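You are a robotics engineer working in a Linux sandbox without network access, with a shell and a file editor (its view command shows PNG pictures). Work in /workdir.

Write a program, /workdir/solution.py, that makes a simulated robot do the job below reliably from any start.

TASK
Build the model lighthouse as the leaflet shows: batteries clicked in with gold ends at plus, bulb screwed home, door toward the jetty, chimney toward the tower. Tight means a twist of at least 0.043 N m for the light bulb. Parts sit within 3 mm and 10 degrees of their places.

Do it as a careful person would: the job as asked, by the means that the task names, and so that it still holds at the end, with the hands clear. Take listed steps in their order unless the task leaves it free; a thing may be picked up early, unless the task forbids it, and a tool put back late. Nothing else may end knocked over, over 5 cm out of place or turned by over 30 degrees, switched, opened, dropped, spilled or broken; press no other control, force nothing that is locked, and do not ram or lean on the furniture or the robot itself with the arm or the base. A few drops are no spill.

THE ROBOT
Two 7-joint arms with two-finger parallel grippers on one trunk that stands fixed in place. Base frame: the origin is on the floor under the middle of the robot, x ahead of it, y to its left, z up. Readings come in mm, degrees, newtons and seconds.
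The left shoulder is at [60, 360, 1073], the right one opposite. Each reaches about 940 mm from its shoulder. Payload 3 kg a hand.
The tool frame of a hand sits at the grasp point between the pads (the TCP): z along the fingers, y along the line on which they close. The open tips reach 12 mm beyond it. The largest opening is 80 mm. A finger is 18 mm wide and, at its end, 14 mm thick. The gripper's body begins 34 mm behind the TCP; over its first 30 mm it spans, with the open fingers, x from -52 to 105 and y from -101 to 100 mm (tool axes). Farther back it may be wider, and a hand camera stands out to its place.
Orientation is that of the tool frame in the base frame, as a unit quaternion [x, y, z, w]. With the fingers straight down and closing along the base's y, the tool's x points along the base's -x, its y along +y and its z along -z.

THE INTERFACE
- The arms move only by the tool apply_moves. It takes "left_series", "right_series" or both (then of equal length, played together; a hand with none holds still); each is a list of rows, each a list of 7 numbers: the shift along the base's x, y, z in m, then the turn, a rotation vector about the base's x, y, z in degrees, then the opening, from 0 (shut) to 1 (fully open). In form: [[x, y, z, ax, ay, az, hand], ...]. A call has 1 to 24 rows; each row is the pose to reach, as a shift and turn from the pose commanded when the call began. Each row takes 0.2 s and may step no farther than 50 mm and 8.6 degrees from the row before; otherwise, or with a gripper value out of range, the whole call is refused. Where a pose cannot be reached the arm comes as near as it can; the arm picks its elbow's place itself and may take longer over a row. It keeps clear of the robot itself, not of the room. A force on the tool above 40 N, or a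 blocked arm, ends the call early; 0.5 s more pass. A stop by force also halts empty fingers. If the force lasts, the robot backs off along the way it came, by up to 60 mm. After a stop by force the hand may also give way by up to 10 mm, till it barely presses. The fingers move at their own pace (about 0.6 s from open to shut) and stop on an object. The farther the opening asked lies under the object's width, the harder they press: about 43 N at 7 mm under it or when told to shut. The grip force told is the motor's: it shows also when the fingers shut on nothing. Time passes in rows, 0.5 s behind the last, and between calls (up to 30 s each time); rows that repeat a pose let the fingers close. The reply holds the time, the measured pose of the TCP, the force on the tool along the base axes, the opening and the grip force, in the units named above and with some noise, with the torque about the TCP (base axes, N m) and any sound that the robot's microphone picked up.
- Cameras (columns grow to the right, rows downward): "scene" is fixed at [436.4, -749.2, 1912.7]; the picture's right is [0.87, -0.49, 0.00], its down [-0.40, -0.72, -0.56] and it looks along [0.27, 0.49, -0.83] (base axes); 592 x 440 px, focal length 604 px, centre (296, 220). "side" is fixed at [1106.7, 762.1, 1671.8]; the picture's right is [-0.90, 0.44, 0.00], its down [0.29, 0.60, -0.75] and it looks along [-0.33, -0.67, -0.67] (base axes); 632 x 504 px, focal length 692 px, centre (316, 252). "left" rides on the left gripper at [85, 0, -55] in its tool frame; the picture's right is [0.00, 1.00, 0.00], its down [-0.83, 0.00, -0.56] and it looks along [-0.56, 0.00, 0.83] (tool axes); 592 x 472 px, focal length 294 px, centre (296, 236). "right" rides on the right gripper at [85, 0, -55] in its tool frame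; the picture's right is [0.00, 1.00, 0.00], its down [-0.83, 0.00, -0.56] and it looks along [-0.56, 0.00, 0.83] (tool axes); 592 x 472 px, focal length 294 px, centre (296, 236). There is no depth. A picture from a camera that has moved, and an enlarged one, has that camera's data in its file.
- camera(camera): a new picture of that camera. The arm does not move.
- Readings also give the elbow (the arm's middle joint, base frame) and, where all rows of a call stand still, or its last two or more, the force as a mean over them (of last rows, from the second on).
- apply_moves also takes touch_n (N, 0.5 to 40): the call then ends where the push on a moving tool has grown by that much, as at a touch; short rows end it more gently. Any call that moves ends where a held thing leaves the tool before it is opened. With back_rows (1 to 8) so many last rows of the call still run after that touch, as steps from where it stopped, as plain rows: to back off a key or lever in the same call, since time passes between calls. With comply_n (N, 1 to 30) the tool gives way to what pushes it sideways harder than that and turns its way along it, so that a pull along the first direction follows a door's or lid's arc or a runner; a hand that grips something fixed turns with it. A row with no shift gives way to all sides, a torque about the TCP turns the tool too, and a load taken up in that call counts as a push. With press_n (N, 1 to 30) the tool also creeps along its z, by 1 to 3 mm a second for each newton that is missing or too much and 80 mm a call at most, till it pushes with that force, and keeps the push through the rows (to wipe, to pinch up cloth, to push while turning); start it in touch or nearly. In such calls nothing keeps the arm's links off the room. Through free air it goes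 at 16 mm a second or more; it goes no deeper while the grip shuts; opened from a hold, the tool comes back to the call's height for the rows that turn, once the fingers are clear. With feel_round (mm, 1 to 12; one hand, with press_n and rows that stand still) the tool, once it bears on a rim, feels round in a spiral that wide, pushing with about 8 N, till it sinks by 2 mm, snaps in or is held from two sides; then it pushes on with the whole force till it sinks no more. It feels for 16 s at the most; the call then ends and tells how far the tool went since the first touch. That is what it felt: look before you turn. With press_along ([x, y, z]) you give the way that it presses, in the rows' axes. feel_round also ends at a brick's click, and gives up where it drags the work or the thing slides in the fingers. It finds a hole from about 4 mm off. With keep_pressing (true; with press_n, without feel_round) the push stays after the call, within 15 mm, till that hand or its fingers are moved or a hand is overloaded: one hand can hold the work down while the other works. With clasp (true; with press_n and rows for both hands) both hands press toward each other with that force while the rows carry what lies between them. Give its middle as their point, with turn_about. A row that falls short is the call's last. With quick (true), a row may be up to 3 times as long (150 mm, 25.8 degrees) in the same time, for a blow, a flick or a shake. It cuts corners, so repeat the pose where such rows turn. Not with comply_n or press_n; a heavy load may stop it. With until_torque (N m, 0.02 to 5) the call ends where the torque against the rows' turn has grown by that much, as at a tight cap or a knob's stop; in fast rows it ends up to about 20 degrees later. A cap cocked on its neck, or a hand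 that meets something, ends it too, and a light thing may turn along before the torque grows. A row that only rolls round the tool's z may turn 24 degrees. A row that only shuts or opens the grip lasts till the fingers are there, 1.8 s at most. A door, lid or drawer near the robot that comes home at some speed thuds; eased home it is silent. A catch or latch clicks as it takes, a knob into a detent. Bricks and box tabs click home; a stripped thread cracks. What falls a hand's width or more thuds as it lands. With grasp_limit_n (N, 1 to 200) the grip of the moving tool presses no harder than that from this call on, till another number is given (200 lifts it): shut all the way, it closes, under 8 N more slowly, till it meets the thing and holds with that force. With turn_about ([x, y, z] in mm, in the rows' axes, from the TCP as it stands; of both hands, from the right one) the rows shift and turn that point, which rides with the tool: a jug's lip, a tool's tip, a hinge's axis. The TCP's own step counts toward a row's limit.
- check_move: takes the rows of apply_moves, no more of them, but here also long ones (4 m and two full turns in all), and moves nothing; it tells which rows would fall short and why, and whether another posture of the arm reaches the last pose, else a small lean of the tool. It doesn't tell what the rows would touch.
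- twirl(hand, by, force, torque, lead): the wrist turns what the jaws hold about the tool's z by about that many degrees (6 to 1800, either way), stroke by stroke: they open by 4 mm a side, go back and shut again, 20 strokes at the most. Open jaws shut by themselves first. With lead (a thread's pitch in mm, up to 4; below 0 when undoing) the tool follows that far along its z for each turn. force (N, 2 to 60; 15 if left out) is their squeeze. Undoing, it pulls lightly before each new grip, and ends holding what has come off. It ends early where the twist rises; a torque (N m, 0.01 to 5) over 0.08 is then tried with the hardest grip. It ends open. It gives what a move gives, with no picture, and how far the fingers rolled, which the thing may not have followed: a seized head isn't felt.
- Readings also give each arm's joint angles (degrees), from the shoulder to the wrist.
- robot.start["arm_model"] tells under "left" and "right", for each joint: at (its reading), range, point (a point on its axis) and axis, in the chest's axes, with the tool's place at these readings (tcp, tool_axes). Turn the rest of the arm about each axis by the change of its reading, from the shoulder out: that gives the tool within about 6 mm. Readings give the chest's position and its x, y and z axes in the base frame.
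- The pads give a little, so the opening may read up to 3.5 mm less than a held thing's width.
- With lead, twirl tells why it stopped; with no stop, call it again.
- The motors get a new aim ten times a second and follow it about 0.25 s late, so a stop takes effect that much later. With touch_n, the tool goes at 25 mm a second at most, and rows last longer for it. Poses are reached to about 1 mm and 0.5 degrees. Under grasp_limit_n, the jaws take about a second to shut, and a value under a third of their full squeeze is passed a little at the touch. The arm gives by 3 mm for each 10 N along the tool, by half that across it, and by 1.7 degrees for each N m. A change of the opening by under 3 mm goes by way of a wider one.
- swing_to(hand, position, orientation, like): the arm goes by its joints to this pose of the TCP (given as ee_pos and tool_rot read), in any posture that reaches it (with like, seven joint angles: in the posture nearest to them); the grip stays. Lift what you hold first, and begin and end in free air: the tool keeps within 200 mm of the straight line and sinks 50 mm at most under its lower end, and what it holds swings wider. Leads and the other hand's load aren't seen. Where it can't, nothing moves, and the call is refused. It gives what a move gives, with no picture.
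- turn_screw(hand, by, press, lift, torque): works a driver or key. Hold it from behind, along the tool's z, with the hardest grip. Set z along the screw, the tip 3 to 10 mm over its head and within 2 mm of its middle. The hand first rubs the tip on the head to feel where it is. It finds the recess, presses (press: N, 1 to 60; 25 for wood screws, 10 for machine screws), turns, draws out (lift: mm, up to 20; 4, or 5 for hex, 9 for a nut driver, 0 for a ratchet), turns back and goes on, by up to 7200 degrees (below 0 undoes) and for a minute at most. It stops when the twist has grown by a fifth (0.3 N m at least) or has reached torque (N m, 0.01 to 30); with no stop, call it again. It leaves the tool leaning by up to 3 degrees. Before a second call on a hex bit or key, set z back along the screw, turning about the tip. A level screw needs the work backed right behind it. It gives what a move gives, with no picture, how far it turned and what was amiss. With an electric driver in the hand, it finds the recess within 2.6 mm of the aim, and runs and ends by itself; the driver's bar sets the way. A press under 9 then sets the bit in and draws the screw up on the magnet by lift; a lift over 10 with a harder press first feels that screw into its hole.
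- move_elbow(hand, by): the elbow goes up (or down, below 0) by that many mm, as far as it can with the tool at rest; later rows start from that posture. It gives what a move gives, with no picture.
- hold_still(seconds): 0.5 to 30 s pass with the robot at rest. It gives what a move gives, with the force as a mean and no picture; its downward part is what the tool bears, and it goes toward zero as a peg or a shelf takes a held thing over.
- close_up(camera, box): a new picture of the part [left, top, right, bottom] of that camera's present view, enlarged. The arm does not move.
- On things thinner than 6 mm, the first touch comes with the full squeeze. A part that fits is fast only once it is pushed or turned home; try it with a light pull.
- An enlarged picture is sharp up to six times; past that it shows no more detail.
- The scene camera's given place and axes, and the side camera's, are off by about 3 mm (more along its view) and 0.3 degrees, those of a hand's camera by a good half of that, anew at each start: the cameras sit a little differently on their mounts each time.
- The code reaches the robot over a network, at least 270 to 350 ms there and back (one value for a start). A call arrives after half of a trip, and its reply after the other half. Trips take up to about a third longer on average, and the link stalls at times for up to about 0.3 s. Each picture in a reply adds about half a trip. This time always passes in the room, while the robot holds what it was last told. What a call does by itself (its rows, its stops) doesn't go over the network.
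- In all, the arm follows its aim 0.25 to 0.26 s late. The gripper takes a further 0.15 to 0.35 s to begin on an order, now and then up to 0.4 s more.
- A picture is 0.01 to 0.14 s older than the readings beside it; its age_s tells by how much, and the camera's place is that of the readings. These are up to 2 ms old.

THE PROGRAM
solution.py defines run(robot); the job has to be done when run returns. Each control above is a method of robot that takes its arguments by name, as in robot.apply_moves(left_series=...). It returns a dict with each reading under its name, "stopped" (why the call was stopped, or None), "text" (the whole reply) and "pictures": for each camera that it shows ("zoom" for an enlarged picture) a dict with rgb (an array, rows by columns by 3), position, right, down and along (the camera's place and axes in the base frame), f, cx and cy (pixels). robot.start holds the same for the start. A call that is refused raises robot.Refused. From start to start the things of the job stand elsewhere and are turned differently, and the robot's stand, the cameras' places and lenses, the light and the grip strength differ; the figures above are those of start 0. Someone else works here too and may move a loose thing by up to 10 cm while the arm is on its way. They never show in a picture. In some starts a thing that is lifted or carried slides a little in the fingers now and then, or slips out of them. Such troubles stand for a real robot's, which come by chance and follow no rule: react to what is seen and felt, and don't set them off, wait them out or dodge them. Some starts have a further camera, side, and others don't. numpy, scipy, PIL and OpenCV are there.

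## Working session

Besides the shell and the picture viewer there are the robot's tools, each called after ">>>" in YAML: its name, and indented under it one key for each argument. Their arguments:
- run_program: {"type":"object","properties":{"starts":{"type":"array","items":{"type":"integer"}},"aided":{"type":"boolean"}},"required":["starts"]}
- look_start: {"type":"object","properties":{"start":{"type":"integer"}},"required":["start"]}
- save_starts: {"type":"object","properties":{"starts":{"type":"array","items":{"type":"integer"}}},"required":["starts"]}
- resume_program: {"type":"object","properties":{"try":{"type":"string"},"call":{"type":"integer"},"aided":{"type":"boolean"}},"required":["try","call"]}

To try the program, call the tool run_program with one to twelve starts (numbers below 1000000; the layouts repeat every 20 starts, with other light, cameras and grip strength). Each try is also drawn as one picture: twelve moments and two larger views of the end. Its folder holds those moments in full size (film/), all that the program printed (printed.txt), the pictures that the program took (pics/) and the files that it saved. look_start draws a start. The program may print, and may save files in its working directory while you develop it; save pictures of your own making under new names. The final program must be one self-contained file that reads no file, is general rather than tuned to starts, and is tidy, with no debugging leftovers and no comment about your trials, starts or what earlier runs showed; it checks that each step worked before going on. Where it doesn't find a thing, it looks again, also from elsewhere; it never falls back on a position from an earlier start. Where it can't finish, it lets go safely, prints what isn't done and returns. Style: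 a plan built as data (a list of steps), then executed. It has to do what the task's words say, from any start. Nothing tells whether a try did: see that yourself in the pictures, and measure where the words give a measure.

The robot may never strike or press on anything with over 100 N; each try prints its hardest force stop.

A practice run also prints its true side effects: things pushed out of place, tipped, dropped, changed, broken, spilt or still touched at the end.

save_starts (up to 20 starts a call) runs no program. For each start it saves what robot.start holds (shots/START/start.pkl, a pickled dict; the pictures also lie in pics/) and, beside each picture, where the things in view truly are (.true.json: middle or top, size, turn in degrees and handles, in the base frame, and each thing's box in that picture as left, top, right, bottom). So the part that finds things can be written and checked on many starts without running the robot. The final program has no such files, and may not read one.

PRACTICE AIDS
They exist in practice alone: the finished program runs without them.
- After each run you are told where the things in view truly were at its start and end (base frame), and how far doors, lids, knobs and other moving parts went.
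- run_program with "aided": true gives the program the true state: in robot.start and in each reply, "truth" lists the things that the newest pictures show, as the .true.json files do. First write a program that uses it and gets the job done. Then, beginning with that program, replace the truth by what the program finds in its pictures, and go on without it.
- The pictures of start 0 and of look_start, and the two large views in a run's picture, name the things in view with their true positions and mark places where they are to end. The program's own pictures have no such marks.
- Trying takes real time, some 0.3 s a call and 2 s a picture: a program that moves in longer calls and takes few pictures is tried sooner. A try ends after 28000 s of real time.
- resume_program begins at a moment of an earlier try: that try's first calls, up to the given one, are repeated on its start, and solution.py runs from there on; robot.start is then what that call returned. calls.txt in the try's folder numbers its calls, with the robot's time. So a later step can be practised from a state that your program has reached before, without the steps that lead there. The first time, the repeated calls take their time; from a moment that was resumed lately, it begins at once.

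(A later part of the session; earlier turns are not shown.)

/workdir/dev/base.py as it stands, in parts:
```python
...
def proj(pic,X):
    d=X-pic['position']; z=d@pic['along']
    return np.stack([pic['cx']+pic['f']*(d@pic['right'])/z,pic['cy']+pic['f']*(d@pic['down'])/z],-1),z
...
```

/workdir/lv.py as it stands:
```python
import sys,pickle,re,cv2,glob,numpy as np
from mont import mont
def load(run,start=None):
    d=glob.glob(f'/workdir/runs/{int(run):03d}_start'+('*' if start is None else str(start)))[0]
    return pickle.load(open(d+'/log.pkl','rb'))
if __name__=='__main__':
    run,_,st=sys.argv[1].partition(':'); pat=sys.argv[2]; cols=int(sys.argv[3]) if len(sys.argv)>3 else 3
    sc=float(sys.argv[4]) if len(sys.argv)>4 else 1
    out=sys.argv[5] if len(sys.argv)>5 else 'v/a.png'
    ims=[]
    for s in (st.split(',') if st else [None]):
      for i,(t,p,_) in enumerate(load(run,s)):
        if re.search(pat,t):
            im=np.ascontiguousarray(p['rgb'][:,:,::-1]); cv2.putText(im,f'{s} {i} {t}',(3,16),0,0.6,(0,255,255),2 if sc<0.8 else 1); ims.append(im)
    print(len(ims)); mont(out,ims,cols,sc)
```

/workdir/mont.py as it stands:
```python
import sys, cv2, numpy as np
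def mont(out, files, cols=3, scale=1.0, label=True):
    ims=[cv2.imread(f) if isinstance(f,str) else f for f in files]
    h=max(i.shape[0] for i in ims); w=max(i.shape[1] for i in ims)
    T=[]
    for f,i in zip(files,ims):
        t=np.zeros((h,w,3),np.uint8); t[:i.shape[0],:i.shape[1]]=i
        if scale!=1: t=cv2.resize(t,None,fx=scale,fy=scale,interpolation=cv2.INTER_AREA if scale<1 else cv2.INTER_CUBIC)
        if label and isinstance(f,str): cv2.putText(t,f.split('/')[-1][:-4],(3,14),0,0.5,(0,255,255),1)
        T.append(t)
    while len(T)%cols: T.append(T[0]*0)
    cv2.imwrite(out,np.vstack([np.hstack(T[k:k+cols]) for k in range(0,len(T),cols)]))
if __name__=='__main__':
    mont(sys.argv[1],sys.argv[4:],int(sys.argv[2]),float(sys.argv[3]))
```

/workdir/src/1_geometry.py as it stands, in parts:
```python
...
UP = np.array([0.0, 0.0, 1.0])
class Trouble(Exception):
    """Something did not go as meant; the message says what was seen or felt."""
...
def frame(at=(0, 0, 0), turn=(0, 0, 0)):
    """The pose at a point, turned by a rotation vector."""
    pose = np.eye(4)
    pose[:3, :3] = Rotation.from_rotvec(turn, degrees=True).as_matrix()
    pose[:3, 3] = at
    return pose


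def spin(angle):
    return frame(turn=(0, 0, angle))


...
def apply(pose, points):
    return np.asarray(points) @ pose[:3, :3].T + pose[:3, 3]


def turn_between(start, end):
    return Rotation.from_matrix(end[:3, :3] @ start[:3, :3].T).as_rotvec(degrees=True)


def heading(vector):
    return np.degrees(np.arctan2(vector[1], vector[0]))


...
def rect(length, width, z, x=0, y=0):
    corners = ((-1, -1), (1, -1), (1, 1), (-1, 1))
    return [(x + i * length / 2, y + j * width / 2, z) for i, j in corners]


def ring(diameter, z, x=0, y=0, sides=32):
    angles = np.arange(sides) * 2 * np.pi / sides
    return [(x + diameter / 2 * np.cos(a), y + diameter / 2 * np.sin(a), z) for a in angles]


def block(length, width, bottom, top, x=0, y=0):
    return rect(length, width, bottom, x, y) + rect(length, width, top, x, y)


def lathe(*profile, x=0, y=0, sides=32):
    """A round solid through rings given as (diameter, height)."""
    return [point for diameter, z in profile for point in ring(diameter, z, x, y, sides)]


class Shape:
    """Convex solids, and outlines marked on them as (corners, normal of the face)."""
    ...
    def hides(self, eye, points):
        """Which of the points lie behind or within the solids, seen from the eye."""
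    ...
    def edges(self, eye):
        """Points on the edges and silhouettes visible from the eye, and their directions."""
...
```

View /workdir/v/a.png

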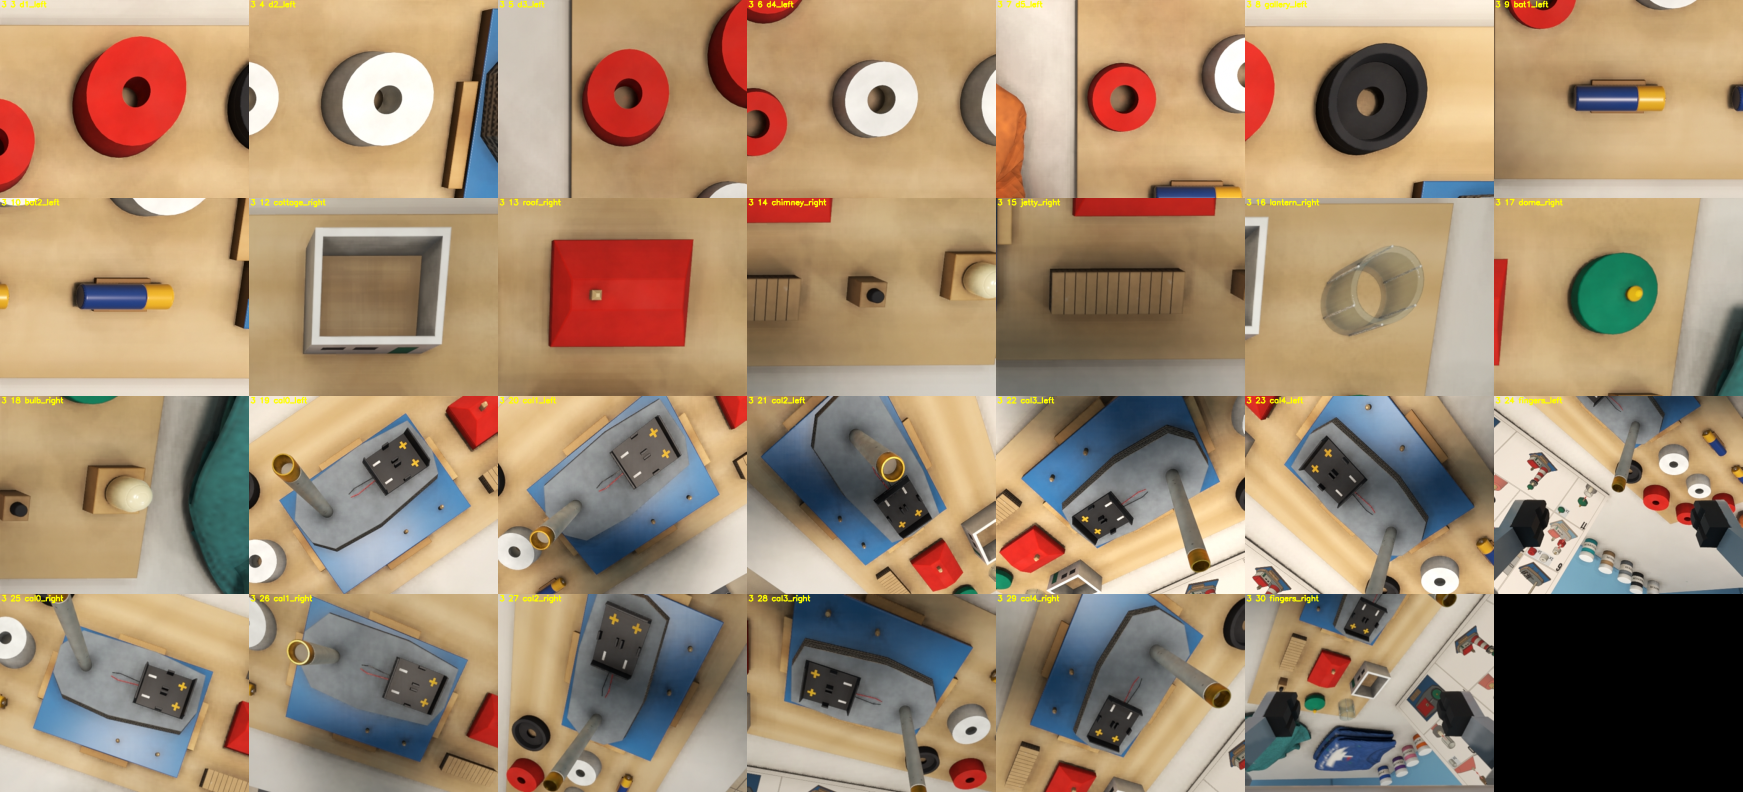

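```bash
cd /workdir; cat > src/2_kit.py <<'E'
# ---------------------------------------------------------------- the kit

# Ranges of hue (degrees), saturation, and brightness against the picture's median.
COLOURS = {
    "red": ((-15, 12), (0.55, 1), (0.1, 9)),
    "gold": ((30, 55), (0.6, 1), (0.3, 9)),
    "wood": ((20, 55), (0.15, 0.7), (0.25, 9)),
    "cream": ((36, 100), (0.04, 0.42), (0.45, 9)),
    "green": ((130, 172), (0.4, 1), (0.05, 9)),
    "blue": ((195, 250), (0.28, 1), (0.05, 9)),
    "white": ((-15, 345), (0, 0.3), (0.55, 9)),
    "grey": ((-15, 345), (0, 0.3), (0.2, 9)),
    "black": ((-15, 345), (0, 1), (0, 0.55)),
}


@dataclass(frozen=True)
class Grip:
    """A way to hold a part, in the part's frame."""
    width: float
    low: float          # height of the fingers' lowest corner
    across: float = 90  # direction in which the fingers close
    aside: float = 0    # shift from the part's middle in that direction
    gap: float = 16     # how much wider the fingers come down


@dataclass(frozen=True, eq=False)
class Kind:
    """A kind of part. Its frame sits in the middle of its underside."""
    name: str
    shape: Shape
    paint: list         # (colour, points on its surface)
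    grips: list = ()
    symmetry: int = 0   # in how many turns about z it looks the same; 0 if it is round
    rest: float = 0     # its height over the board as it lies ready
    squeeze: float = 15


def dots(diameter, z, x=0, y=0):
    return ring(diameter, z, x, y, sides=8)


def along_x(points, height):
    """Lays what was turned about z along x, with its axis at that height."""
    return [(z, x, y + height) for x, y, z in points]


def drum(name, size, colour):
    top = size - 4.8
    shape = Shape([lathe((size, 0), (top, 24))], [(ring(15.2, 24), UP)])
    return Kind(name, shape, [(colour, dots(top - 7, 24) + dots(23, 24))], [Grip(size - 2.5, 11)])


def cross(x, y, z):
    arm = [(4.5, 1.2, 0), (1.2, 1.2, 0), (1.2, 4.5, 0), (-1.2, 4.5, 0)][:3]
    return [tuple(p) for k in range(4) for p in apply(frame((x, y, z), (0, 0, 90 * k)), arm)]


def wall_mark(left, right, bottom, top):
    corners = ((left, bottom), (right, bottom), (right, top), (left, top))
    return [(x, -28, z) for x, z in corners], (0, -1, 0)


POST, HOLDER, BAYS = (-52, 20), (42, 20), (8, 32)
ROCK_TOP = [(76, -16), (-8, -25), (-68, -19), (-86, 1.5), (-86, 35), (-74, 50.5), (19, 61),
            (82, 54.5), (85, 12)]

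ISLAND = Kind(
    "island",
    Shape([block(184, 136, 0, 9),
           [(x * k, (y - 18) * j + 18, z) for x, y in ROCK_TOP
            for k, j, z in ((1, 1, 24), (1.035, 1.04, 9))],
           block(60, 44, 24, 27.3, *HOLDER),
           *([(HOLDER[0] + end * x, y, z) for y in (-2, 42)
              for x, z in ((26, 27.3), (30, 27.3), (30, 39), (28, 39))] for end in (-1, 1)),
           *(lathe((5, 9), (5, 16), (2, 20), x=x, y=-48.6, sides=12) for x in (10, 60)),
           lathe((14, 24), (14, 150), (12.4, 154), x=POST[0], y=POST[1])],
          [(ring(10.6, 154, *POST), UP),
           *((cross(HOLDER[0] + 18, y, 27.3), UP) for y in BAYS),
           *((rect(9, 2.4, 27.3, HOLDER[0] - 18, y), UP) for y in BAYS)]),
    [("blue", [(x, y, 9) for x in (-80, -45, -10, 35, 80) for y in (-58, -40)]),
     ("grey", rect(50, 40, 24, -30, 18) + rect(20, 60, 24, -10, 18))],
    symmetry=1)

BATTERY = Kind(
    "battery",
    Shape([along_x(lathe((13.2, -25), (14.2, -24.4), (14.2, 23.4), (13.2, 24)), 7.1),
           along_x(lathe((5, 22), (5, 25.2), sides=12), 7.1)],
          [(along_x(ring(14.2, 9, sides=24) * 2, 7.1)[k:k + 2],
            along_x(ring(2, 0, sides=24), 0)[k]) for k in range(24)]),
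    [("blue", rect(20, 7, 13.3, -7) + rect(7, 7, 13.3, -7)), ("gold", rect(6, 6, 13.6, 16.5))],
    [Grip(14.2, 3.8, gap=14)], symmetry=1, rest=0.6)

JETTY = Kind(
    "jetty",
    Shape([block(74, 24, 0, 13)],
          [([(6.17 * k, -12, 13), (6.17 * k, 12, 13)], UP) for k in range(-5, 6)]),
    [("wood", rect(55, 14, 13) + rect(18, 14, 13))],
    [Grip(74, 3, across=0), Grip(24, 3)], symmetry=2)

COTTAGE = Kind(
    "cottage",
    Shape([block(70, 4.2, 0, 32, y=-25.9), block(70, 4.2, 0, 32, y=25.9),
           block(4, 56, 0, 32, x=-33), block(4, 56, 0, 32, x=33)],
          [wall_mark(14, 26, 1, 24), wall_mark(-9, 3, 15.5, 24), wall_mark(-27, -15, 15.5, 24)]),
    [("white", rect(66, 52, 32) + rect(22, 52, 32) + rect(66, 18, 32)),
     ("green", [(x, -28, z) for x in (18, 22) for z in (8, 13, 18)])],
    [Grip(56, 14), Grip(70, 14, across=0)], symmetry=1)

ROOF = Kind(
    "roof",
    Shape([block(76, 58, 6, 15) + rect(60, 16.5, 30),
           block(5, 5, 30, 37.5, x=-18) + rect(2, 2, 40, x=-18)]),
    [("red", rect(68, 48, 18.6) + rect(20, 48, 18.6) + rect(8, 6, 30, 18)),
     ("wood", rect(1.5, 1.5, 40, -18))],
    [Grip(58, 6.5)], symmetry=1)

CHIMNEY = Kind(
    "chimney",
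    Shape([block(14, 14, 0, 20), lathe((8, 20), (7, 26), sides=20)]),
    [("black", rect(2.5, 2.5, 26)), ("wood", rect(10.5, 10.5, 20))],
    [Grip(14, 9)], symmetry=4, squeeze=10)

DRUMS = [drum(name, 58 - 4.8 * k, ("red", "white")[k % 2]) for k, name in enumerate(
    ("widest drum", "wide drum", "middling drum", "narrow drum", "narrowest drum"))]

GALLERY = Kind(
    "gallery",
    Shape([lathe((54, 0), (54, 15))], [(ring(44, 15), UP)]),
    [("black", dots(49, 15) + dots(36, 15))],
    [Grip(54, 3), Grip(6, 8.5, aside=23.7, gap=12)])

BULB = Kind(
    "bulb",
    Shape([lathe((12, 11.5), (16, 14.5), (17, 19), (17, 24), (14, 28), (6, 30), sides=24),
           lathe((9.4, 0), (9.4, 12), sides=16)]),
    [("cream", dots(10, 29))],
    [Grip(17, 14.5)], rest=3, squeeze=10)

LANTERN = Kind(
    "lantern",
    Shape([lathe((38, 0), (38, 34))],
          [(ring(32, 34), UP), (ring(32, 0), UP), (ring(38, 0), UP)], see_through=True),
    [], [Grip(38, 15)], squeeze=10)

DOME = Kind(
    "dome",
    Shape([lathe((42, 6), (42, 16), (6.5, 30)),
           lathe((6, 30), (8, 32), (8, 34), (3, 37), sides=16), lathe((30, 0), (31, 6))]),
    [("green", dots(32, 20)), ("gold", rect(2, 2, 37))],
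    [Grip(42, 6.5)])


E
cat > src/3_sight.py <<'E'
# ---------------------------------------------------------------- sight

class View:
    """A picture and the pose of its camera. Screens are (shape, pose) that may hide things."""

    def __init__(self, picture, pose, screens=()):
        self.pose, self.screens = pose, list(screens)
        self.f, self.centre = picture["f"], np.array([picture["cx"], picture["cy"]]) - 0.5
        self.image = cv2.GaussianBlur(picture["rgb"].astype(np.float32), (0, 0), 0.8)
        self.size = np.array(self.image.shape[1::-1])
        hue, saturation, value = cv2.split(cv2.cvtColor(self.image, cv2.COLOR_RGB2HSV))
        self.tones = (hue + 15) % 360 - 15, saturation, value / np.quantile(value, 0.6)

    def pixels(self, seen):
        """Where points given in the camera's frame appear."""
        return self.centre + self.f * seen[..., :2] / np.maximum(seen[..., 2:], 1)

    def inside(self, pixels, margin=3):
        return ((pixels > margin) & (pixels < self.size - 1 - margin)).all(-1)

    def sample(self, image, pixels):
        return cv2.remap(image, pixels.astype(np.float32), None, cv2.INTER_LINEAR)

    def mask(self, colour):
        within = [(low <= tone) & (tone <= high)
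                  for tone, (low, high) in zip(self.tones, COLOURS[colour])]
        return np.all(within, axis=0).astype(np.float32)

    def shows(self, seen):
        """Which points, given in the camera's frame, are in the picture and not screened."""
        shown = self.inside(self.pixels(seen))
        for shape, pose in self.screens:
            into = inv(pose) @ self.pose
            shown[shown] = ~shape.hides(into[:3, 3], apply(into, seen[shown]))
        return shown

    def normals(self, seen, directions):
        along = self.pixels(seen + 0.01 * directions) - self.pixels(seen)
        return along[:, ::-1] * [-1, 1] / (norm(along, axis=1, keepdims=True) + 1e-9)

    def match(self, shape, place, reach):
        """Pairs the edges of a shape, placed in the camera's frame, with edges in the picture.

        Gives the shape's points, the pixels found, the normals there, weights and mm per pixel.
        """
        points, directions = shape.edges(inv(place)[:3, 3])
        shown = self.shows(apply(place, points))
        if shown.sum() < 12:
            raise Trouble("the thing is out of the camera's sight")
        points, seen = points[shown], apply(place, points[shown])
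        pixels, normals = self.pixels(seen), self.normals(seen, directions[shown] @ place[:3, :3].T)
        scale = seen[:, 2] / self.f
        span = int(max(3, reach / np.median(scale))) + 1
        steps = np.arange(-span, span + 1)
        across = pixels[:, None] + steps[:, None] * normals[:, None]
        sideways = 1.5 * normals[:, None, ::-1] * [1, -1]
        profile = sum(self.sample(self.image, across + k * sideways) for k in (-1, 0, 1)) / 3
        slope = norm(profile[:, 2:] - profile[:, :-2], axis=2)
        contrast = slope / (profile[:, 1:-1].mean(2) + 40)
        peaks = (slope[:, 1:-1] >= slope[:, 2:]) & (slope[:, 1:-1] > slope[:, :-2])
        merit = np.sqrt(contrast[:, 1:-1]) * peaks * np.exp(-(steps[2:-2] / span) ** 2)
        row, best = np.arange(len(points)), merit.argmax(1) + 1
        a, b, c = (slope[row, best + k] for k in (-1, 0, 1))
        offset = steps[best + 1] + np.clip((a - c) / np.minimum(a - 2 * b + c, -1e-6), -1, 1) / 2
        weights = np.clip(contrast[row, best] / 0.2, 0, 1) * (merit.max(1) > 0)
        return points, pixels + offset[:, None] * normals, normals, weights, scale

    def colouring(self, kind, pose):
        """For each colour of a part that can be seen, the share of it that the picture has."""
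        place = inv(self.pose) @ pose
        eye, shares = inv(place)[:3, 3], {}
        for colour, points in kind.paint:
            points = np.array(points, float)
            seen = apply(place, points)
            lifted = points + (eye - points) / norm(eye)
            shown = self.shows(seen) & ~kind.shape.hides(eye, lifted)
            if shown.any():
                shares[colour] = self.sample(self.mask(colour), self.pixels(seen[shown])[None]).mean()
        return shares

    def spot(self, kind, floor, middle, extent, count=3):
        """The likeliest poses of an upright part within extent (x, y) of a point on the floor."""
        step = 2 + kind.shape.radius // 60
        axes = [np.arange(m - e, m + e + step, step) for m, e in zip(middle, extent)]
        grid = np.array([*np.meshgrid(*axes)]).reshape(2, -1).T
        grid = np.c_[grid, np.full(len(grid), floor + kind.rest)]
        into = inv(self.pose)
        grid = grid[self.inside(self.pixels(apply(into, grid + kind.shape.middle)))]
        if not len(grid):
            return []
        origins = apply(into, grid).astype(np.float32)
        typical = np.median(origins, axis=0)
        strength = self.edge_strength(step * self.f / typical[2])
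        masks = [(self.mask(colour), np.array(points, float)) for colour, points in kind.paint]
        above = np.array([0, 0, 1e4])
        masks = [(mask, points) for mask, points in masks
                 if not kind.shape.hides(above, points + [0, 0, 1] - 0.02 * points).all()]
        points, directions = kind.shape.edges(above)
        chosen = np.linspace(0, len(points) - 1, 70).astype(int)
        turns = int(1.3 * kind.shape.radius / kind.symmetry) + 2 if kind.symmetry else 1
        best, best_yaw = np.zeros(len(grid)), np.zeros(len(grid))
        for yaw in np.arange(turns) * 360 / turns / max(kind.symmetry, 1):
            turn = (into @ spin(yaw))[:3, :3].T
            alive, score = np.arange(len(grid)), np.ones(len(grid))

            def at(offsets):
                pixels = self.pixels(origins[alive, None] + offsets @ turn).round().astype(int)
                return tuple(np.clip(pixels, 0, self.size - 1).T[::-1])

            for mask, painted in masks:
                share = mask[at(painted)].mean(0)
                alive, score = alive[share > 0.45], (score * np.sqrt(share))[share > 0.45]
            normals = self.normals(typical + points[chosen] @ turn, directions[chosen] @ turn)
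            bins = (heading(normals.T) / 22.5).round().astype(int) % 8
            score = score * strength[(bins[:, None], *at(points[chosen]))].mean(0)
            better = score > best[alive]
            best[alive[better]], best_yaw[alive[better]] = score[better], yaw
        poses = []
        while len(poses) < count and best.max() > 0.1:
            top = best.argmax()
            poses.append(frame(grid[top], (0, 0, best_yaw[top])))
            best[norm(grid - grid[top], axis=1) < 12] = 0
        return poses

    def edge_strength(self, slack):
        """For eight directions of its normal, how clear an edge lies within slack pixels."""
        image = np.log(cv2.GaussianBlur(self.image, (0, 0), slack / 5) + 40)
        dx, dy = (cv2.Scharr(image, -1, *order) / 16 for order in ((1, 0), (0, 1)))
        slopes = [norm(np.cos(a) * dx + np.sin(a) * dy, axis=2) for a in np.arange(8) * np.pi / 8]
        window = np.ones((2 * int(slack / 2) + 1,) * 2)
        maps = np.array([cv2.dilate(np.maximum(slopes[k] - slopes[k - 4], 0), window)
                         for k in range(8)])
        maps = maps / (maps + 0.1)
        return maps - 0.5 * maps.mean(0)


def fit(sights, spread, reaches=(3, 2, 1, 0.6, 0.4)):
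    """The numbers that best lay shapes on their pictures, and the share of edges that agree.

    A sight is (view, shape, place); place turns the numbers into the shape's pose in the
    camera's frame. The numbers are expected to lie within spread of zero.
    """
    numbers, prior = np.zeros(len(spread)), 1 / np.square(spread)
    for reach in reaches:
        matches = [(view, place, view.match(shape, place(numbers), reach))
                   for view, shape, place in sights]

        def misses(x):
            return np.concatenate([
                ((view.pixels(apply(place(x), points)) - found) * normals).sum(1) * scale
                for view, place, (points, found, normals, _, scale) in matches])

        trust = np.concatenate([match[3] for _, _, match in matches])
        miss, change = misses(numbers), 0 * numbers
        slopes = np.array([misses(numbers + 0.01 * e) - miss for e in np.eye(len(spread))]).T / 0.01
        for tolerance in (1, 0.6, 0.4, 0.3, 0.3):
            weights = trust / (1 + ((miss + slopes @ change) / (tolerance * reach)) ** 2) ** 2
            change = -np.linalg.solve(slopes.T @ (slopes * weights[:, None]) + np.diag(prior),
                                      slopes.T @ (weights * miss) + prior * numbers)
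        numbers = numbers + change
    return numbers, np.mean(np.sqrt(trust) * (abs(miss + slopes @ change) < 0.35))


def locate(view, kind, guess, spread, axes=np.eye(4)):
    """Refines a part's pose by shifts and turns along those axes. Gives it with its quality."""
    pivot = axes.copy()
    pivot[:3, 3] = apply(guess, kind.shape.middle)
    before, after = inv(view.pose) @ pivot, inv(pivot) @ guess

    def place(x):
        return before @ frame(x[:3], x[3:]) @ after

    numbers, agreement = fit([(view, kind.shape, place)], np.maximum(spread, 1e-3))
    pose = view.pose @ place(numbers)
    shares = view.colouring(kind, pose).values()
    return pose, agreement * np.prod([0.5 + 0.5 * share for share in shares])


E
cat > dev/t0.py <<'E'
import sys,time; sys.path[:0]=['/workdir']
exec(''.join(open('/workdir/src/'+f).read() for f in ('1_geometry.py','2_kit.py','3_sight.py')))
from lv import load; from mont import mont
np.set_printoptions(precision=2,suppress=True,linewidth=170)
def given(p):
    T=frame(p['position']); T[:3,:3]=Rotation.from_matrix(np.array([p['right'],p['down'],p['along']]).T).as_matrix(); return T
def overlay(v,shape,T,im=None):
    im=np.ascontiguousarray(v.image[:,:,::-1]).astype(np.uint8) if im is None else im
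    C=inv(v.pose)@T; p,_=shape.edges(inv(C)[:3,3]); q=apply(C,p); q=q[v.shows(q)]
    for u in v.pixels(q): cv2.circle(im,tuple(np.round(u*16).astype(int).tolist()),14,(255,0,255),-1,cv2.LINE_AA,4)
    return im
TRUE=dict(cottage=(COTTAGE,845,-290),roof=(ROOF,755,-292),chimney=(CHIMNEY,687,-355),jetty=(JETTY,683,-280),d1=(DRUMS[0],850,95),d2=(DRUMS[1],760,30),d3=(DRUMS[2],825,170),d4=(DRUMS[3],760,108),d5=(DRUMS[4],747,175),gallery=(GALLERY,850,8),lantern=(LANTERN,840,-390),dome=(DOME,765,-392),bat1=(BATTERY,690,130),bat2=(BATTERY,690,40),bulb=(BULB,695,-415),island=(ISLAND,740,-120))
E
cat > dev/t1.py <<'E'
exec(open('/workdir/dev/t0.py').read())
res={n:[] for n in TRUE}; tt={n:0 for n in TRUE}
for s in map(int,sys.argv[1].split(',')):
    L={t:p for t,p,_ in load(13,s)}
    V={h:View(L['survey_'+h],given(L['survey_'+h])) for h in('left','right')}
    for n,(k,x,y) in TRUE.items():
        h='left' if y>-100 else 'right'; t=time.process_time()
        P=V[h].spot(k,748.2,(750,200 if h=='left' else -200),(200,330),5); tt[n]+=time.process_time()-t
        d=[norm(p[:2,3]-(x,y)) for p in P]
        i=int(np.argmin(d)) if P and min(d)<6 else -1
        res[n].append(f'{i}/{len(P)}'+(f'({d[i]:.0f},{heading(P[i][:,0]):.0f})' if i>=0 else ''))
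for n in res: print(n,'%.1f'%tt[n],*res[n])
E
python dev/t1.py 0,1,2,3,4,5
```

```text
cottage 55.3 0/5(2,91) 0/5(1,-91) 0/5(5,-91) 0/5(2,-91) 0/5(4,-91) 0/5(2,91)
roof 14.6 0/5(2,-91) 0/5(1,-91) 0/5(5,-91) 0/5(2,-91) 0/5(4,-86) 0/5(2,-91)
chimney 1.8 0/5(3,0) 0/5(1,0) 0/5(3,0) 0/5(3,0) 0/5(1,0) 0/5(3,0)
jetty 19.8 -1/5 1/5(4,87) -1/5 -1/5 -1/5 -1/5
d1 1.4 0/5(3,0) 0/5(2,0) 0/5(5,0) 0/5(1,0) 0/5(4,0) 0/5(1,0)
d2 2.4 0/5(2,0) 0/5(2,0) 0/5(3,0) 0/5(2,0) 0/5(2,0) 0/5(2,0)
d3 1.4 0/5(2,0) 0/5(1,0) 0/5(5,0) 0/5(2,0) 0/5(3,0) 0/5(1,0)
d4 2.2 0/5(2,0) 0/5(2,0) 0/5(6,0) 0/5(2,0) 0/5(2,0) 0/5(2,0)
d5 1.4 0/5(1,0) 0/5(1,0) 0/5(4,0) 0/5(1,0) 0/5(3,0) 0/5(1,0)
gallery 1.4 0/5(2,0) 0/5(2,0) 0/5(4,0) 0/5(2,0) 0/5(4,0) 0/5(0,0)
lantern 3.0 2/5(4,0) 0/5(0,0) -1/5 2/5(4,0) 2/5(3,0) 2/5(3,0)
dome 1.2 0/1(4,0) 0/1(1,0) -1/1 0/1(4,0) 0/1(4,0) 0/1(4,0)
bat1 5.7 1/2(2,-93) 1/2(2,-93) 1/2(3,-93) 1/2(2,-93) 1/2(0,-93) 1/2(2,-93)
bat2 5.7 0/2(2,-93) 0/2(2,-93) 0/2(3,-93) 0/2(2,-93) 0/2(0,-93) 0/2(2,-93)
bulb 2.3 0/5(3,0) 1/5(1,0) 0/5(6,0) 0/5(3,0) 0/5(1,0) 0/5(3,0)
island 6.9 0/5(3,-90) 0/5(3,-90) 0/5(3,-90) 0/5(3,-90) 0/5(3,-90) 0/5(3,-90)
```

```bash
cd /workdir; cat > dev/t2.py <<'E'
exec(open('/workdir/dev/t0.py').read())
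ims=[]
for s in (0,2):
    L={t:p for t,p,_ in load(13,s)}; v=View(L['survey_right'],given(L['survey_right']))
    im=None
    for k in (JETTY,LANTERN):
        P=v.spot(k,748.2,(750,-200),(200,330),5); print([p[:2,3] for p in P])
        for p in P: im=overlay(v,k.shape,p,im)
    ims.append(im[:310])
    S=v.edge_strength(1.6); ims.append(cv2.cvtColor(np.clip(S[0]*400+60,0,255).astype(np.uint8),cv2.COLOR_GRAY2BGR)[:310])
mont('v/a.png',ims,2,1.5)
E
python dev/t2.py
```

```text
[array([ 844., -274.]), array([ 856., -274.]), array([ 844., -302.]), array([ 856., -312.]), array([ 836., -292.])]
[array([844.,   2.]), array([ 764., -384.]), array([ 840., -386.]), array([760., 102.]), array([752.,  22.])]
[array([ 680., -274.]), array([ 832., -294.]), array([ 850., -272.]), array([ 834., -274.]), array([ 850., -306.])]
[array([840.,   0.]), array([ 760., -384.]), array([ 834., -388.]), array([756., 100.]), array([852.,   0.])]
```

View /workdir/v/a.png

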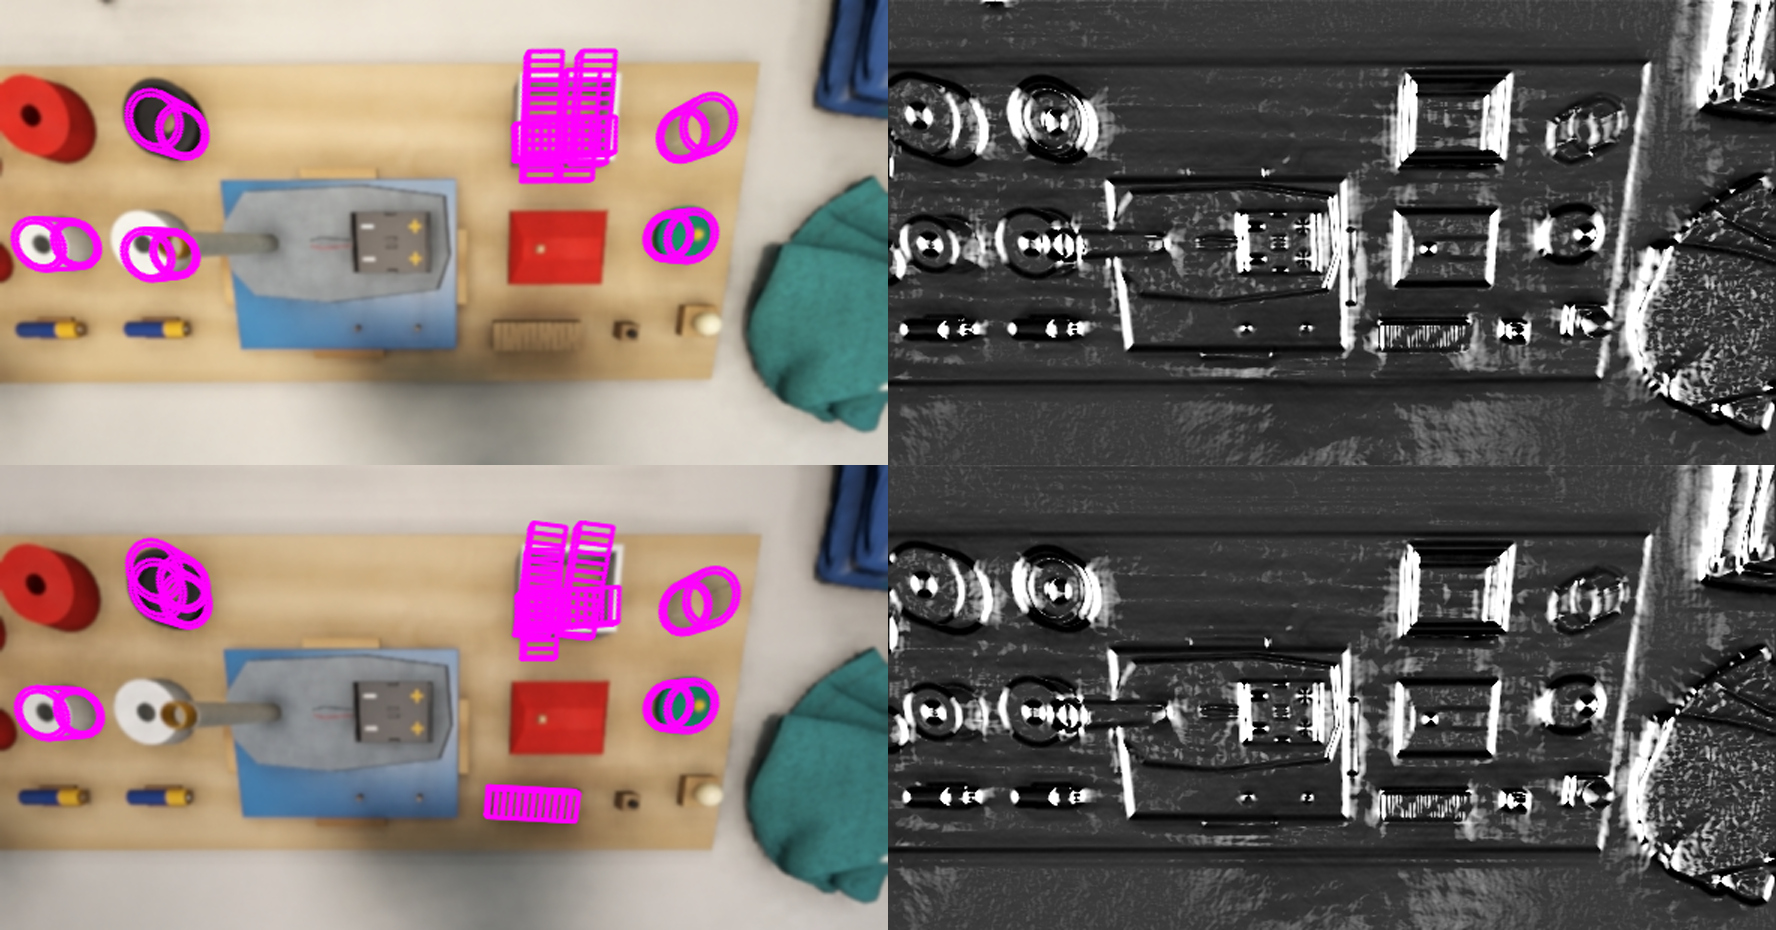

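```bash
cd /workdir; cat > dev/t3.py <<'E'
exec(open('/workdir/dev/t0.py').read())
MOUNT=frame((85,0,-55)); a=np.array([-.5617,0,.8273]); a/=norm(a); MOUNT[:3,:3]=np.array([[0,1,0],np.cross(a,[0,1,0]),a]).T
def tool(st,h):
    T=frame(st[h+'_ee_pos']); T[:3,:3]=Rotation.from_quat(st[h+'_tool_rot']).as_matrix(); return T
for s in range(4):
  for h in('left','right'):
    D=[];
    for t,p,st in load(13,s):
        if t.endswith(h) and t[:3] in('cal','sur','sta'):
            A=tool(st,h)@MOUNT; B=given(p); D.append(np.r_[B[:3,3]-A[:3,3],turn_between(A,B)])
    D=np.array(D); print(s,h,D.mean(0),D.std(0))
print(D)
E
python dev/t3.py
```

```text
0 left [-0.7  -0.34  0.39 -0.05 -0.07  0.03] [0.09 0.22 0.28 0.05 0.08 0.12]
0 right [-0.23  0.88 -0.2  -0.07 -0.07  0.06] [0.22 0.38 0.29 0.04 0.06 0.14]
1 left [ 0.58  0.74  0.3  -0.01 -0.07 -0.06] [0.23 0.17 0.12 0.1  0.1  0.11]
1 right [ 0.55 -0.81 -0.12 -0.07 -0.05 -0.03] [0.34 0.41 0.19 0.08 0.12 0.14]
2 left [-0.75 -0.88  0.33 -0.01  0.04 -0.1 ] [0.36 0.48 0.56 0.08 0.08 0.12]
2 right [-0.39  0.81 -0.01 -0.01  0.05 -0.01] [0.22 0.57 0.39 0.05 0.05 0.16]
3 left [0.92 0.04 0.23 0.02 0.02 0.03] [0.2  0.26 0.13 0.02 0.04 0.08]
3 right [-0.24 -0.98 -0.01  0.03  0.01  0.06] [0.36 0.36 0.26 0.03 0.05 0.09]
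[[-0.6  -0.8   0.    0.04 -0.03  0.02]
 [-0.51 -0.45  0.21  0.02  0.04 -0.07]
 [-0.29 -1.24 -0.33  0.02  0.07  0.03]
 [-0.21 -0.61  0.17  0.09 -0.06 -0.05]
 [ 0.39 -1.33  0.31  0.06  0.07  0.18]
 [ 0.15 -1.48  0.05  0.02 -0.03  0.14]
 [-0.62 -0.97 -0.46 -0.02  0.03  0.13]]
```

```bash
cd /workdir; cat >> dev/t0.py <<'E'
MOUNT=frame((85,0,-55)); a=np.array([-.5617,0,.8273]); a/=norm(a); MOUNT[:3,:3]=np.array([[0,1,0],np.cross(a,[0,1,0]),a]).T
def tool(st,h):
    T=frame(st[h+'_ee_pos']); T[:3,:3]=Rotation.from_quat(st[h+'_tool_rot']).as_matrix(); return T
def calib(s,h,use=range(5),kind=None,guess=None):
    kind=kind or ISLAND
    L={t:(p,st) for t,p,st in load(13,s)}
    tags=[f'cal{i}_{h}' for i in use]
    off=np.mean([(given(L[t][0])@inv(MOUNT))[:3,3]-L[t][1][h+'_ee_pos'] for t in tags+['start_'+h]],0)
    V=[View(L[t][0],frame(-off)@given(L[t][0])) for t in tags]
    I=frame((740,-120,748.2),(0,0,-90)) if guess is None else guess
    isl=lambda x:I@frame(x[:3],(0,0,x[3])); mnt=lambda x:frame(x[4:7],x[7:])
    x,q=fit([(v,kind.shape,lambda x,v=v:inv(v.pose@mnt(x))@isl(x)) for v in V],[10,10,10,3,2,2,2,.4,.4,.4],(6,4,3,2,1,.6,.4))
    for v in V: v.pose=v.pose@mnt(x)
    return off,mnt(x),isl(x),x,q,V,L
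E
cat > dev/t3.py <<'E'
exec(open('/workdir/dev/t0.py').read())
X=[];C={}
for s in range(12):
  for h in('left','right'):
    off,M,I,x,q,V,L=calib(s,h); X.append(x); C[s,h]=off,M,I
    x2=calib(s,h,(0,1,3))[3]
    print(s,h[0],x,'%.2f'%q,(x2-x)[[0,1,2,4,5,6]])
print(np.mean(X,0),np.std(X,0))
import pickle; pickle.dump(C,open('dev/cal.pkl','wb'))
mont('v/a.png',[overlay(v,ISLAND.shape,I) for v in V[:4]],2,1.3)
E
time python dev/t3.py
```

```text
0 l [ 0.82  0.26 -1.13 -0.05 -1.67 -0.48  0.78 -0.14  0.14  0.  ] 0.54 [-0.13  0.04  0.26  0.11 -0.04 -0.23]
0 r [ 0.42  0.38 -1.2  -0.15  0.31 -0.99 -0.35 -0.16  0.05  0.23] 0.54 [-0.1   0.02  0.04  0.23  0.14  0.17]
1 l [ 0.62  0.19 -0.21 -0.17 -0.37 -0.25  2.45  0.03  0.08  0.31] 0.56 [-0.06 -0.06  0.41  0.17  0.28 -0.35]
1 r [ 0.49  0.05 -0.09 -0.36  0.81 -0.13 -0.06 -0.07 -0.02  0.2 ] 0.55 [-0.01  0.06 -0.06 -0.25 -0.08  0.02]
2 l [ 0.44 -0.27 -0.48  0.15 -1.65 -1.39 -3.96  0.02 -0.1  -0.01] 0.56 [ 0.   -0.05 -0.26 -0.03 -0.13  0.19]
2 r [ 0.43 -0.39 -0.29 -0.14 -0.03 -1.45 -2.67  0.14 -0.03 -0.03] 0.50 [-0.21  0.22 -0.56 -0.08 -0.04  0.93]
3 l [ 0.3   0.05 -0.78  0.13 -1.17 -1.58  1.36  0.06  0.08 -0.25] 0.55 [ 0.01 -0.22  0.27  0.09  0.14 -0.28]
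3 r [-0.02 -0.38 -0.45  0.04  0.05  1.23 -2.8   0.05  0.19  0.05] 0.52 [ 0.09  0.13 -0.04 -0.11 -0.07  0.07]
4 l [ 0.25  0.14 -0.35  0.11 -1.03 -2.12 -3.06 -0.13  0.17  0.16] 0.57 [-0.01  0.    0.5   0.12  0.06 -0.48]
4 r [ 0.22  0.17 -0.99 -0.03  1.62  0.11  3.75 -0.14 -0.01 -0.01] 0.55 [-0.08 -0.07 -0.14  0.18  0.12 -0.07]
5 l [-0.19 -0.08 -1.09  0.2  -0.39 -1.08  2.12 -0.02  0.21 -0.09] 0.55 [-0.04  0.04 -0.07  0.04  0.    0.02]
5 r [-0.2  -0.28 -0.66  0.21 -0.08  0.71 -0.5   0.01  0.08 -0.21] 0.55 [-0.04  0.04 -0.14  0.02 -0.06  0.15]
6 l [ 0.84 -0.38 -0.37 -0.21  0.62  0.1   2.33  0.07 -0.05 -0.07] 0.55 [ 0.08 -0.01 -0.06  0.04  0.02  0.17]
6 r [ 0.57 -0.37  0.05 -0.25 -1.48  0.65  1.12  0.11  0.    0.04] 0.56 [ 0.05 -0.07  0.19 -0.3   0.05 -0.25]
7 l [ 0.29  0.2  -0.67 -0.06 -0.2   0.34  1.13  0.25 -0.05 -0.12] 0.56 [ 0.08  0.28 -0.44 -0.2  -0.39  0.07]
7 r [ 0.32  0.1  -0.08 -0.17 -0.2  -0.3   3.81  0.07  0.06  0.11] 0.54 [-0.05  0.02 -0.05 -0.08 -0.15  0.06]
8 l [ 0.09  0.06 -0.56  0.01  1.12 -0.34 -0.8   0.15  0.05 -0.03] 0.55 [ 0.1  -0.07 -0.18  0.07  0.02  0.25]
8 r [ 0.22  0.06 -0.96  0.06 -0.12  0.89 -1.59 -0.13 -0.05  0.05] 0.52 [-0.18  0.04  0.04  0.25  0.16  0.16]
9 l [ 0.5  -0.12 -0.21  0.12 -1.17 -0.48  0.91 -0.16  0.16 -0.06] 0.54 [ 0.03 -0.28  0.06  0.17  0.23 -0.09]
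9 r [ 0.3   0.14 -0.62 -0.08  0.36 -0.04  0.86 -0.1  -0.08  0.24] 0.52 [-0.11  0.02  0.1  -0.2   0.13 -0.14]
10 l [ 0.47 -0.21 -0.38  0.09 -0.92 -1.49  2.16 -0.28 -0.06  0.06] 0.56 [-0.1  -0.02  0.41  0.07  0.2  -0.29]
10 r [ 0.17 -0.23 -0.57  0.03 -2.74  0.4   2.98  0.14 -0.14 -0.05] 0.53 [ 0.    0.02 -0.07  0.06  0.02  0.09]
11 l [ 0.3  -0.1  -0.4  -0.51  1.34  0.17  0.78  0.22 -0.07  0.15] 0.51 [-0.04 -0.09  0.08  0.11  0.16 -0.02]
11 r [ 0.47 -0.09 -0.85 -0.46  0.77 -0.18 -1.19 -0.04  0.05  0.11] 0.55 [ 0.06 -0.08  0.45 -0.52  0.37 -0.41]
[ 0.34 -0.05 -0.56 -0.06 -0.26 -0.32  0.4  -0.    0.03  0.03] [0.25 0.22 0.34 0.19 1.04 0.85 2.11 0.13 0.1  0.14]
real	0m10.286s
user	0m10.205s
sys	0m0.312s
```

View /workdir/v/a.png

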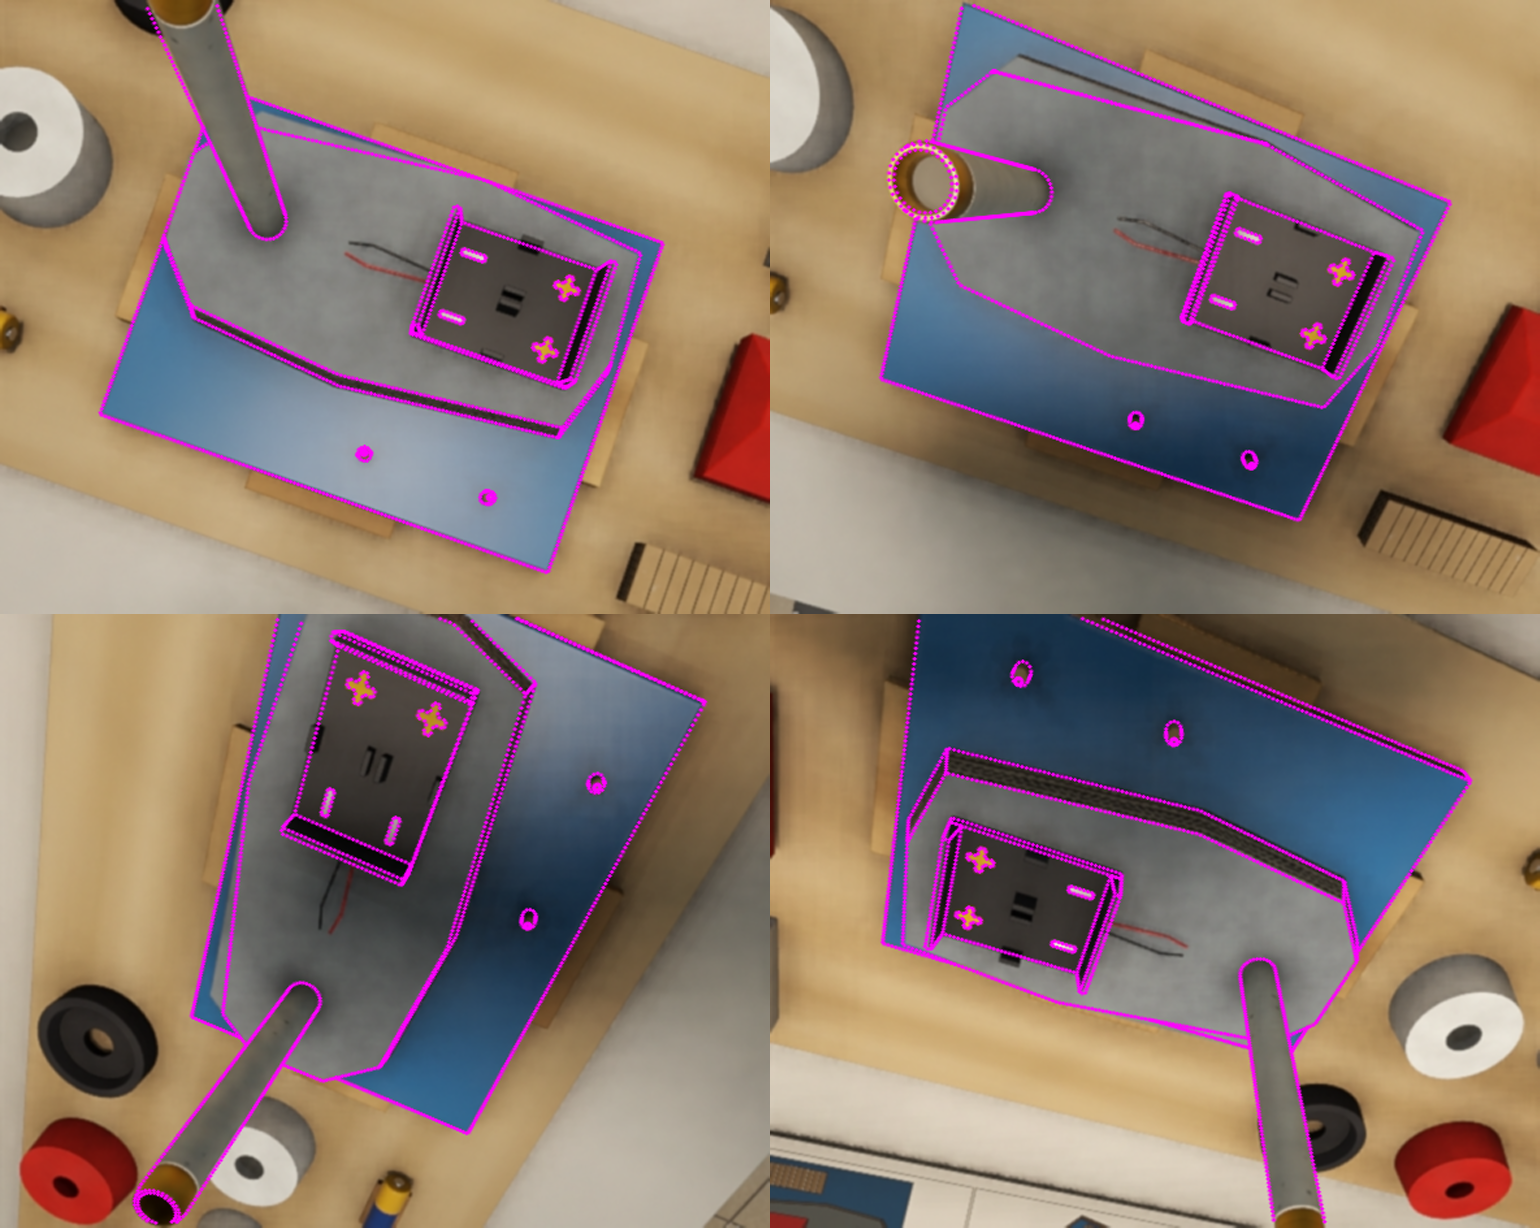

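```bash
cd /workdir; cat >> dev/t0.py <<'E'
def score(v,shape,T):
    C=inv(v.pose)@T; p,t=shape.edges(inv(C)[:3,3]); q=apply(C,p); ok=v.shows(q); q=q[ok]; u=v.pixels(q); n=v.normals(q,t[ok]@C[:3,:3].T)
    k=max(1,.12*v.f/np.median(q[:,2])); g=lambda xy:v.sample(v.image,xy[None])[0]
    return np.sqrt(norm(g(u+k*n)-g(u-k*n),axis=1)).mean()
def tune(make,P,VT,spans=(1.5,.6,.3),fixed=()):
    P=np.array(P,float)
    for sp in spans:
        for i in range(len(P)):
            if i in fixed: continue
            ds=np.linspace(-sp,sp,9); e=np.eye(len(P))[i]
            sc=[np.mean([score(v,s,T) for v,T in VT]) for s in [make(P+d*e) for d in ds]]
            P[i]+=ds[np.argmax(sc)]
    return P.round(2)
E
cat > dev/t4.py <<'E'
exec(open('/workdir/dev/t0.py').read())
VT=[]
for s in (0,1,4):
  for h in('left','right'):
    off,M,I,x,q,V,L=calib(s,h); VT+=[(v,I) for v in V]
R=[(76, -16), (-8, -25), (-68, -19), (-86, 1.5), (-86, 35), (-68, 55), (19, 61),(82, 54.5), (85, 12)]
mk=lambda P:Shape([[(x*k,(y-P[20])*j+P[20],z) for x,y in P[:18].reshape(9,2) for k,j,z in((1,1,P[21]),(P[18],P[19],9))]],spacing=2)
P=tune(lambda P:mk(np.r_[P[:18],1+P[18:20]/100,P[20:]]),np.r_[np.ravel(R),3.5,4,18,24],VT,(2.5,1,.5)); print(P[:18].reshape(9,2).tolist(),P[18:])
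print('plate',tune(lambda P:Shape([block(P[0],P[1],P[2],P[3])]),[184,136,0,9],VT))
print('post',tune(lambda P:Shape([lathe((P[0],24),(P[0],P[1]),(P[2],P[3]),x=P[5],y=P[6])],[(ring(P[4],P[3],P[5],P[6]),UP)]),[14,150,12.4,154,10.6,-52,20],VT,(1,.4,.2)))
print('marks',tune(lambda P:Shape([block(P[0],P[1],24,P[2],P[3],P[4])],[*((cross(P[5],y,P[2]),UP) for y in (P[7],P[8])),*((rect(9,2.4,P[2],P[6],y),UP) for y in (P[7],P[8]))]),[60,44,27.3,42,20,60,24,8,32],VT,(1,.4,.2)))
print('pegs',tune(lambda P:Shape([lathe((5,9),(5,16),(2,20),x=x,y=P[2],sides=12) for x in P[:2]]),[10,60,-48.6],VT,(1,.4,.2)))
E
time python dev/t4.py
```

```text
[[75.5, -16.0], [-9.5, -25.62], [-68.0, -19.88], [-85.5, 1.25], [-87.0, 32.88], [-68.12, 57.0], [16.75, 60.88], [81.38, 53.62], [85.25, 10.12]] [ 3.12  4.88 19.62 24.  ]
plate [183.55 135.78   1.72   9.6 ]
post [ 13.95 151.6   11.4  154.15  11.4  -52.    20.  ]
marks [60.05 45.6  27.6  41.8  20.   59.85 23.95  7.95 31.9 ]
pegs [ 10.    60.   -48.95]
real	0m28.787s
user	0m28.622s
sys	0m0.218s
```

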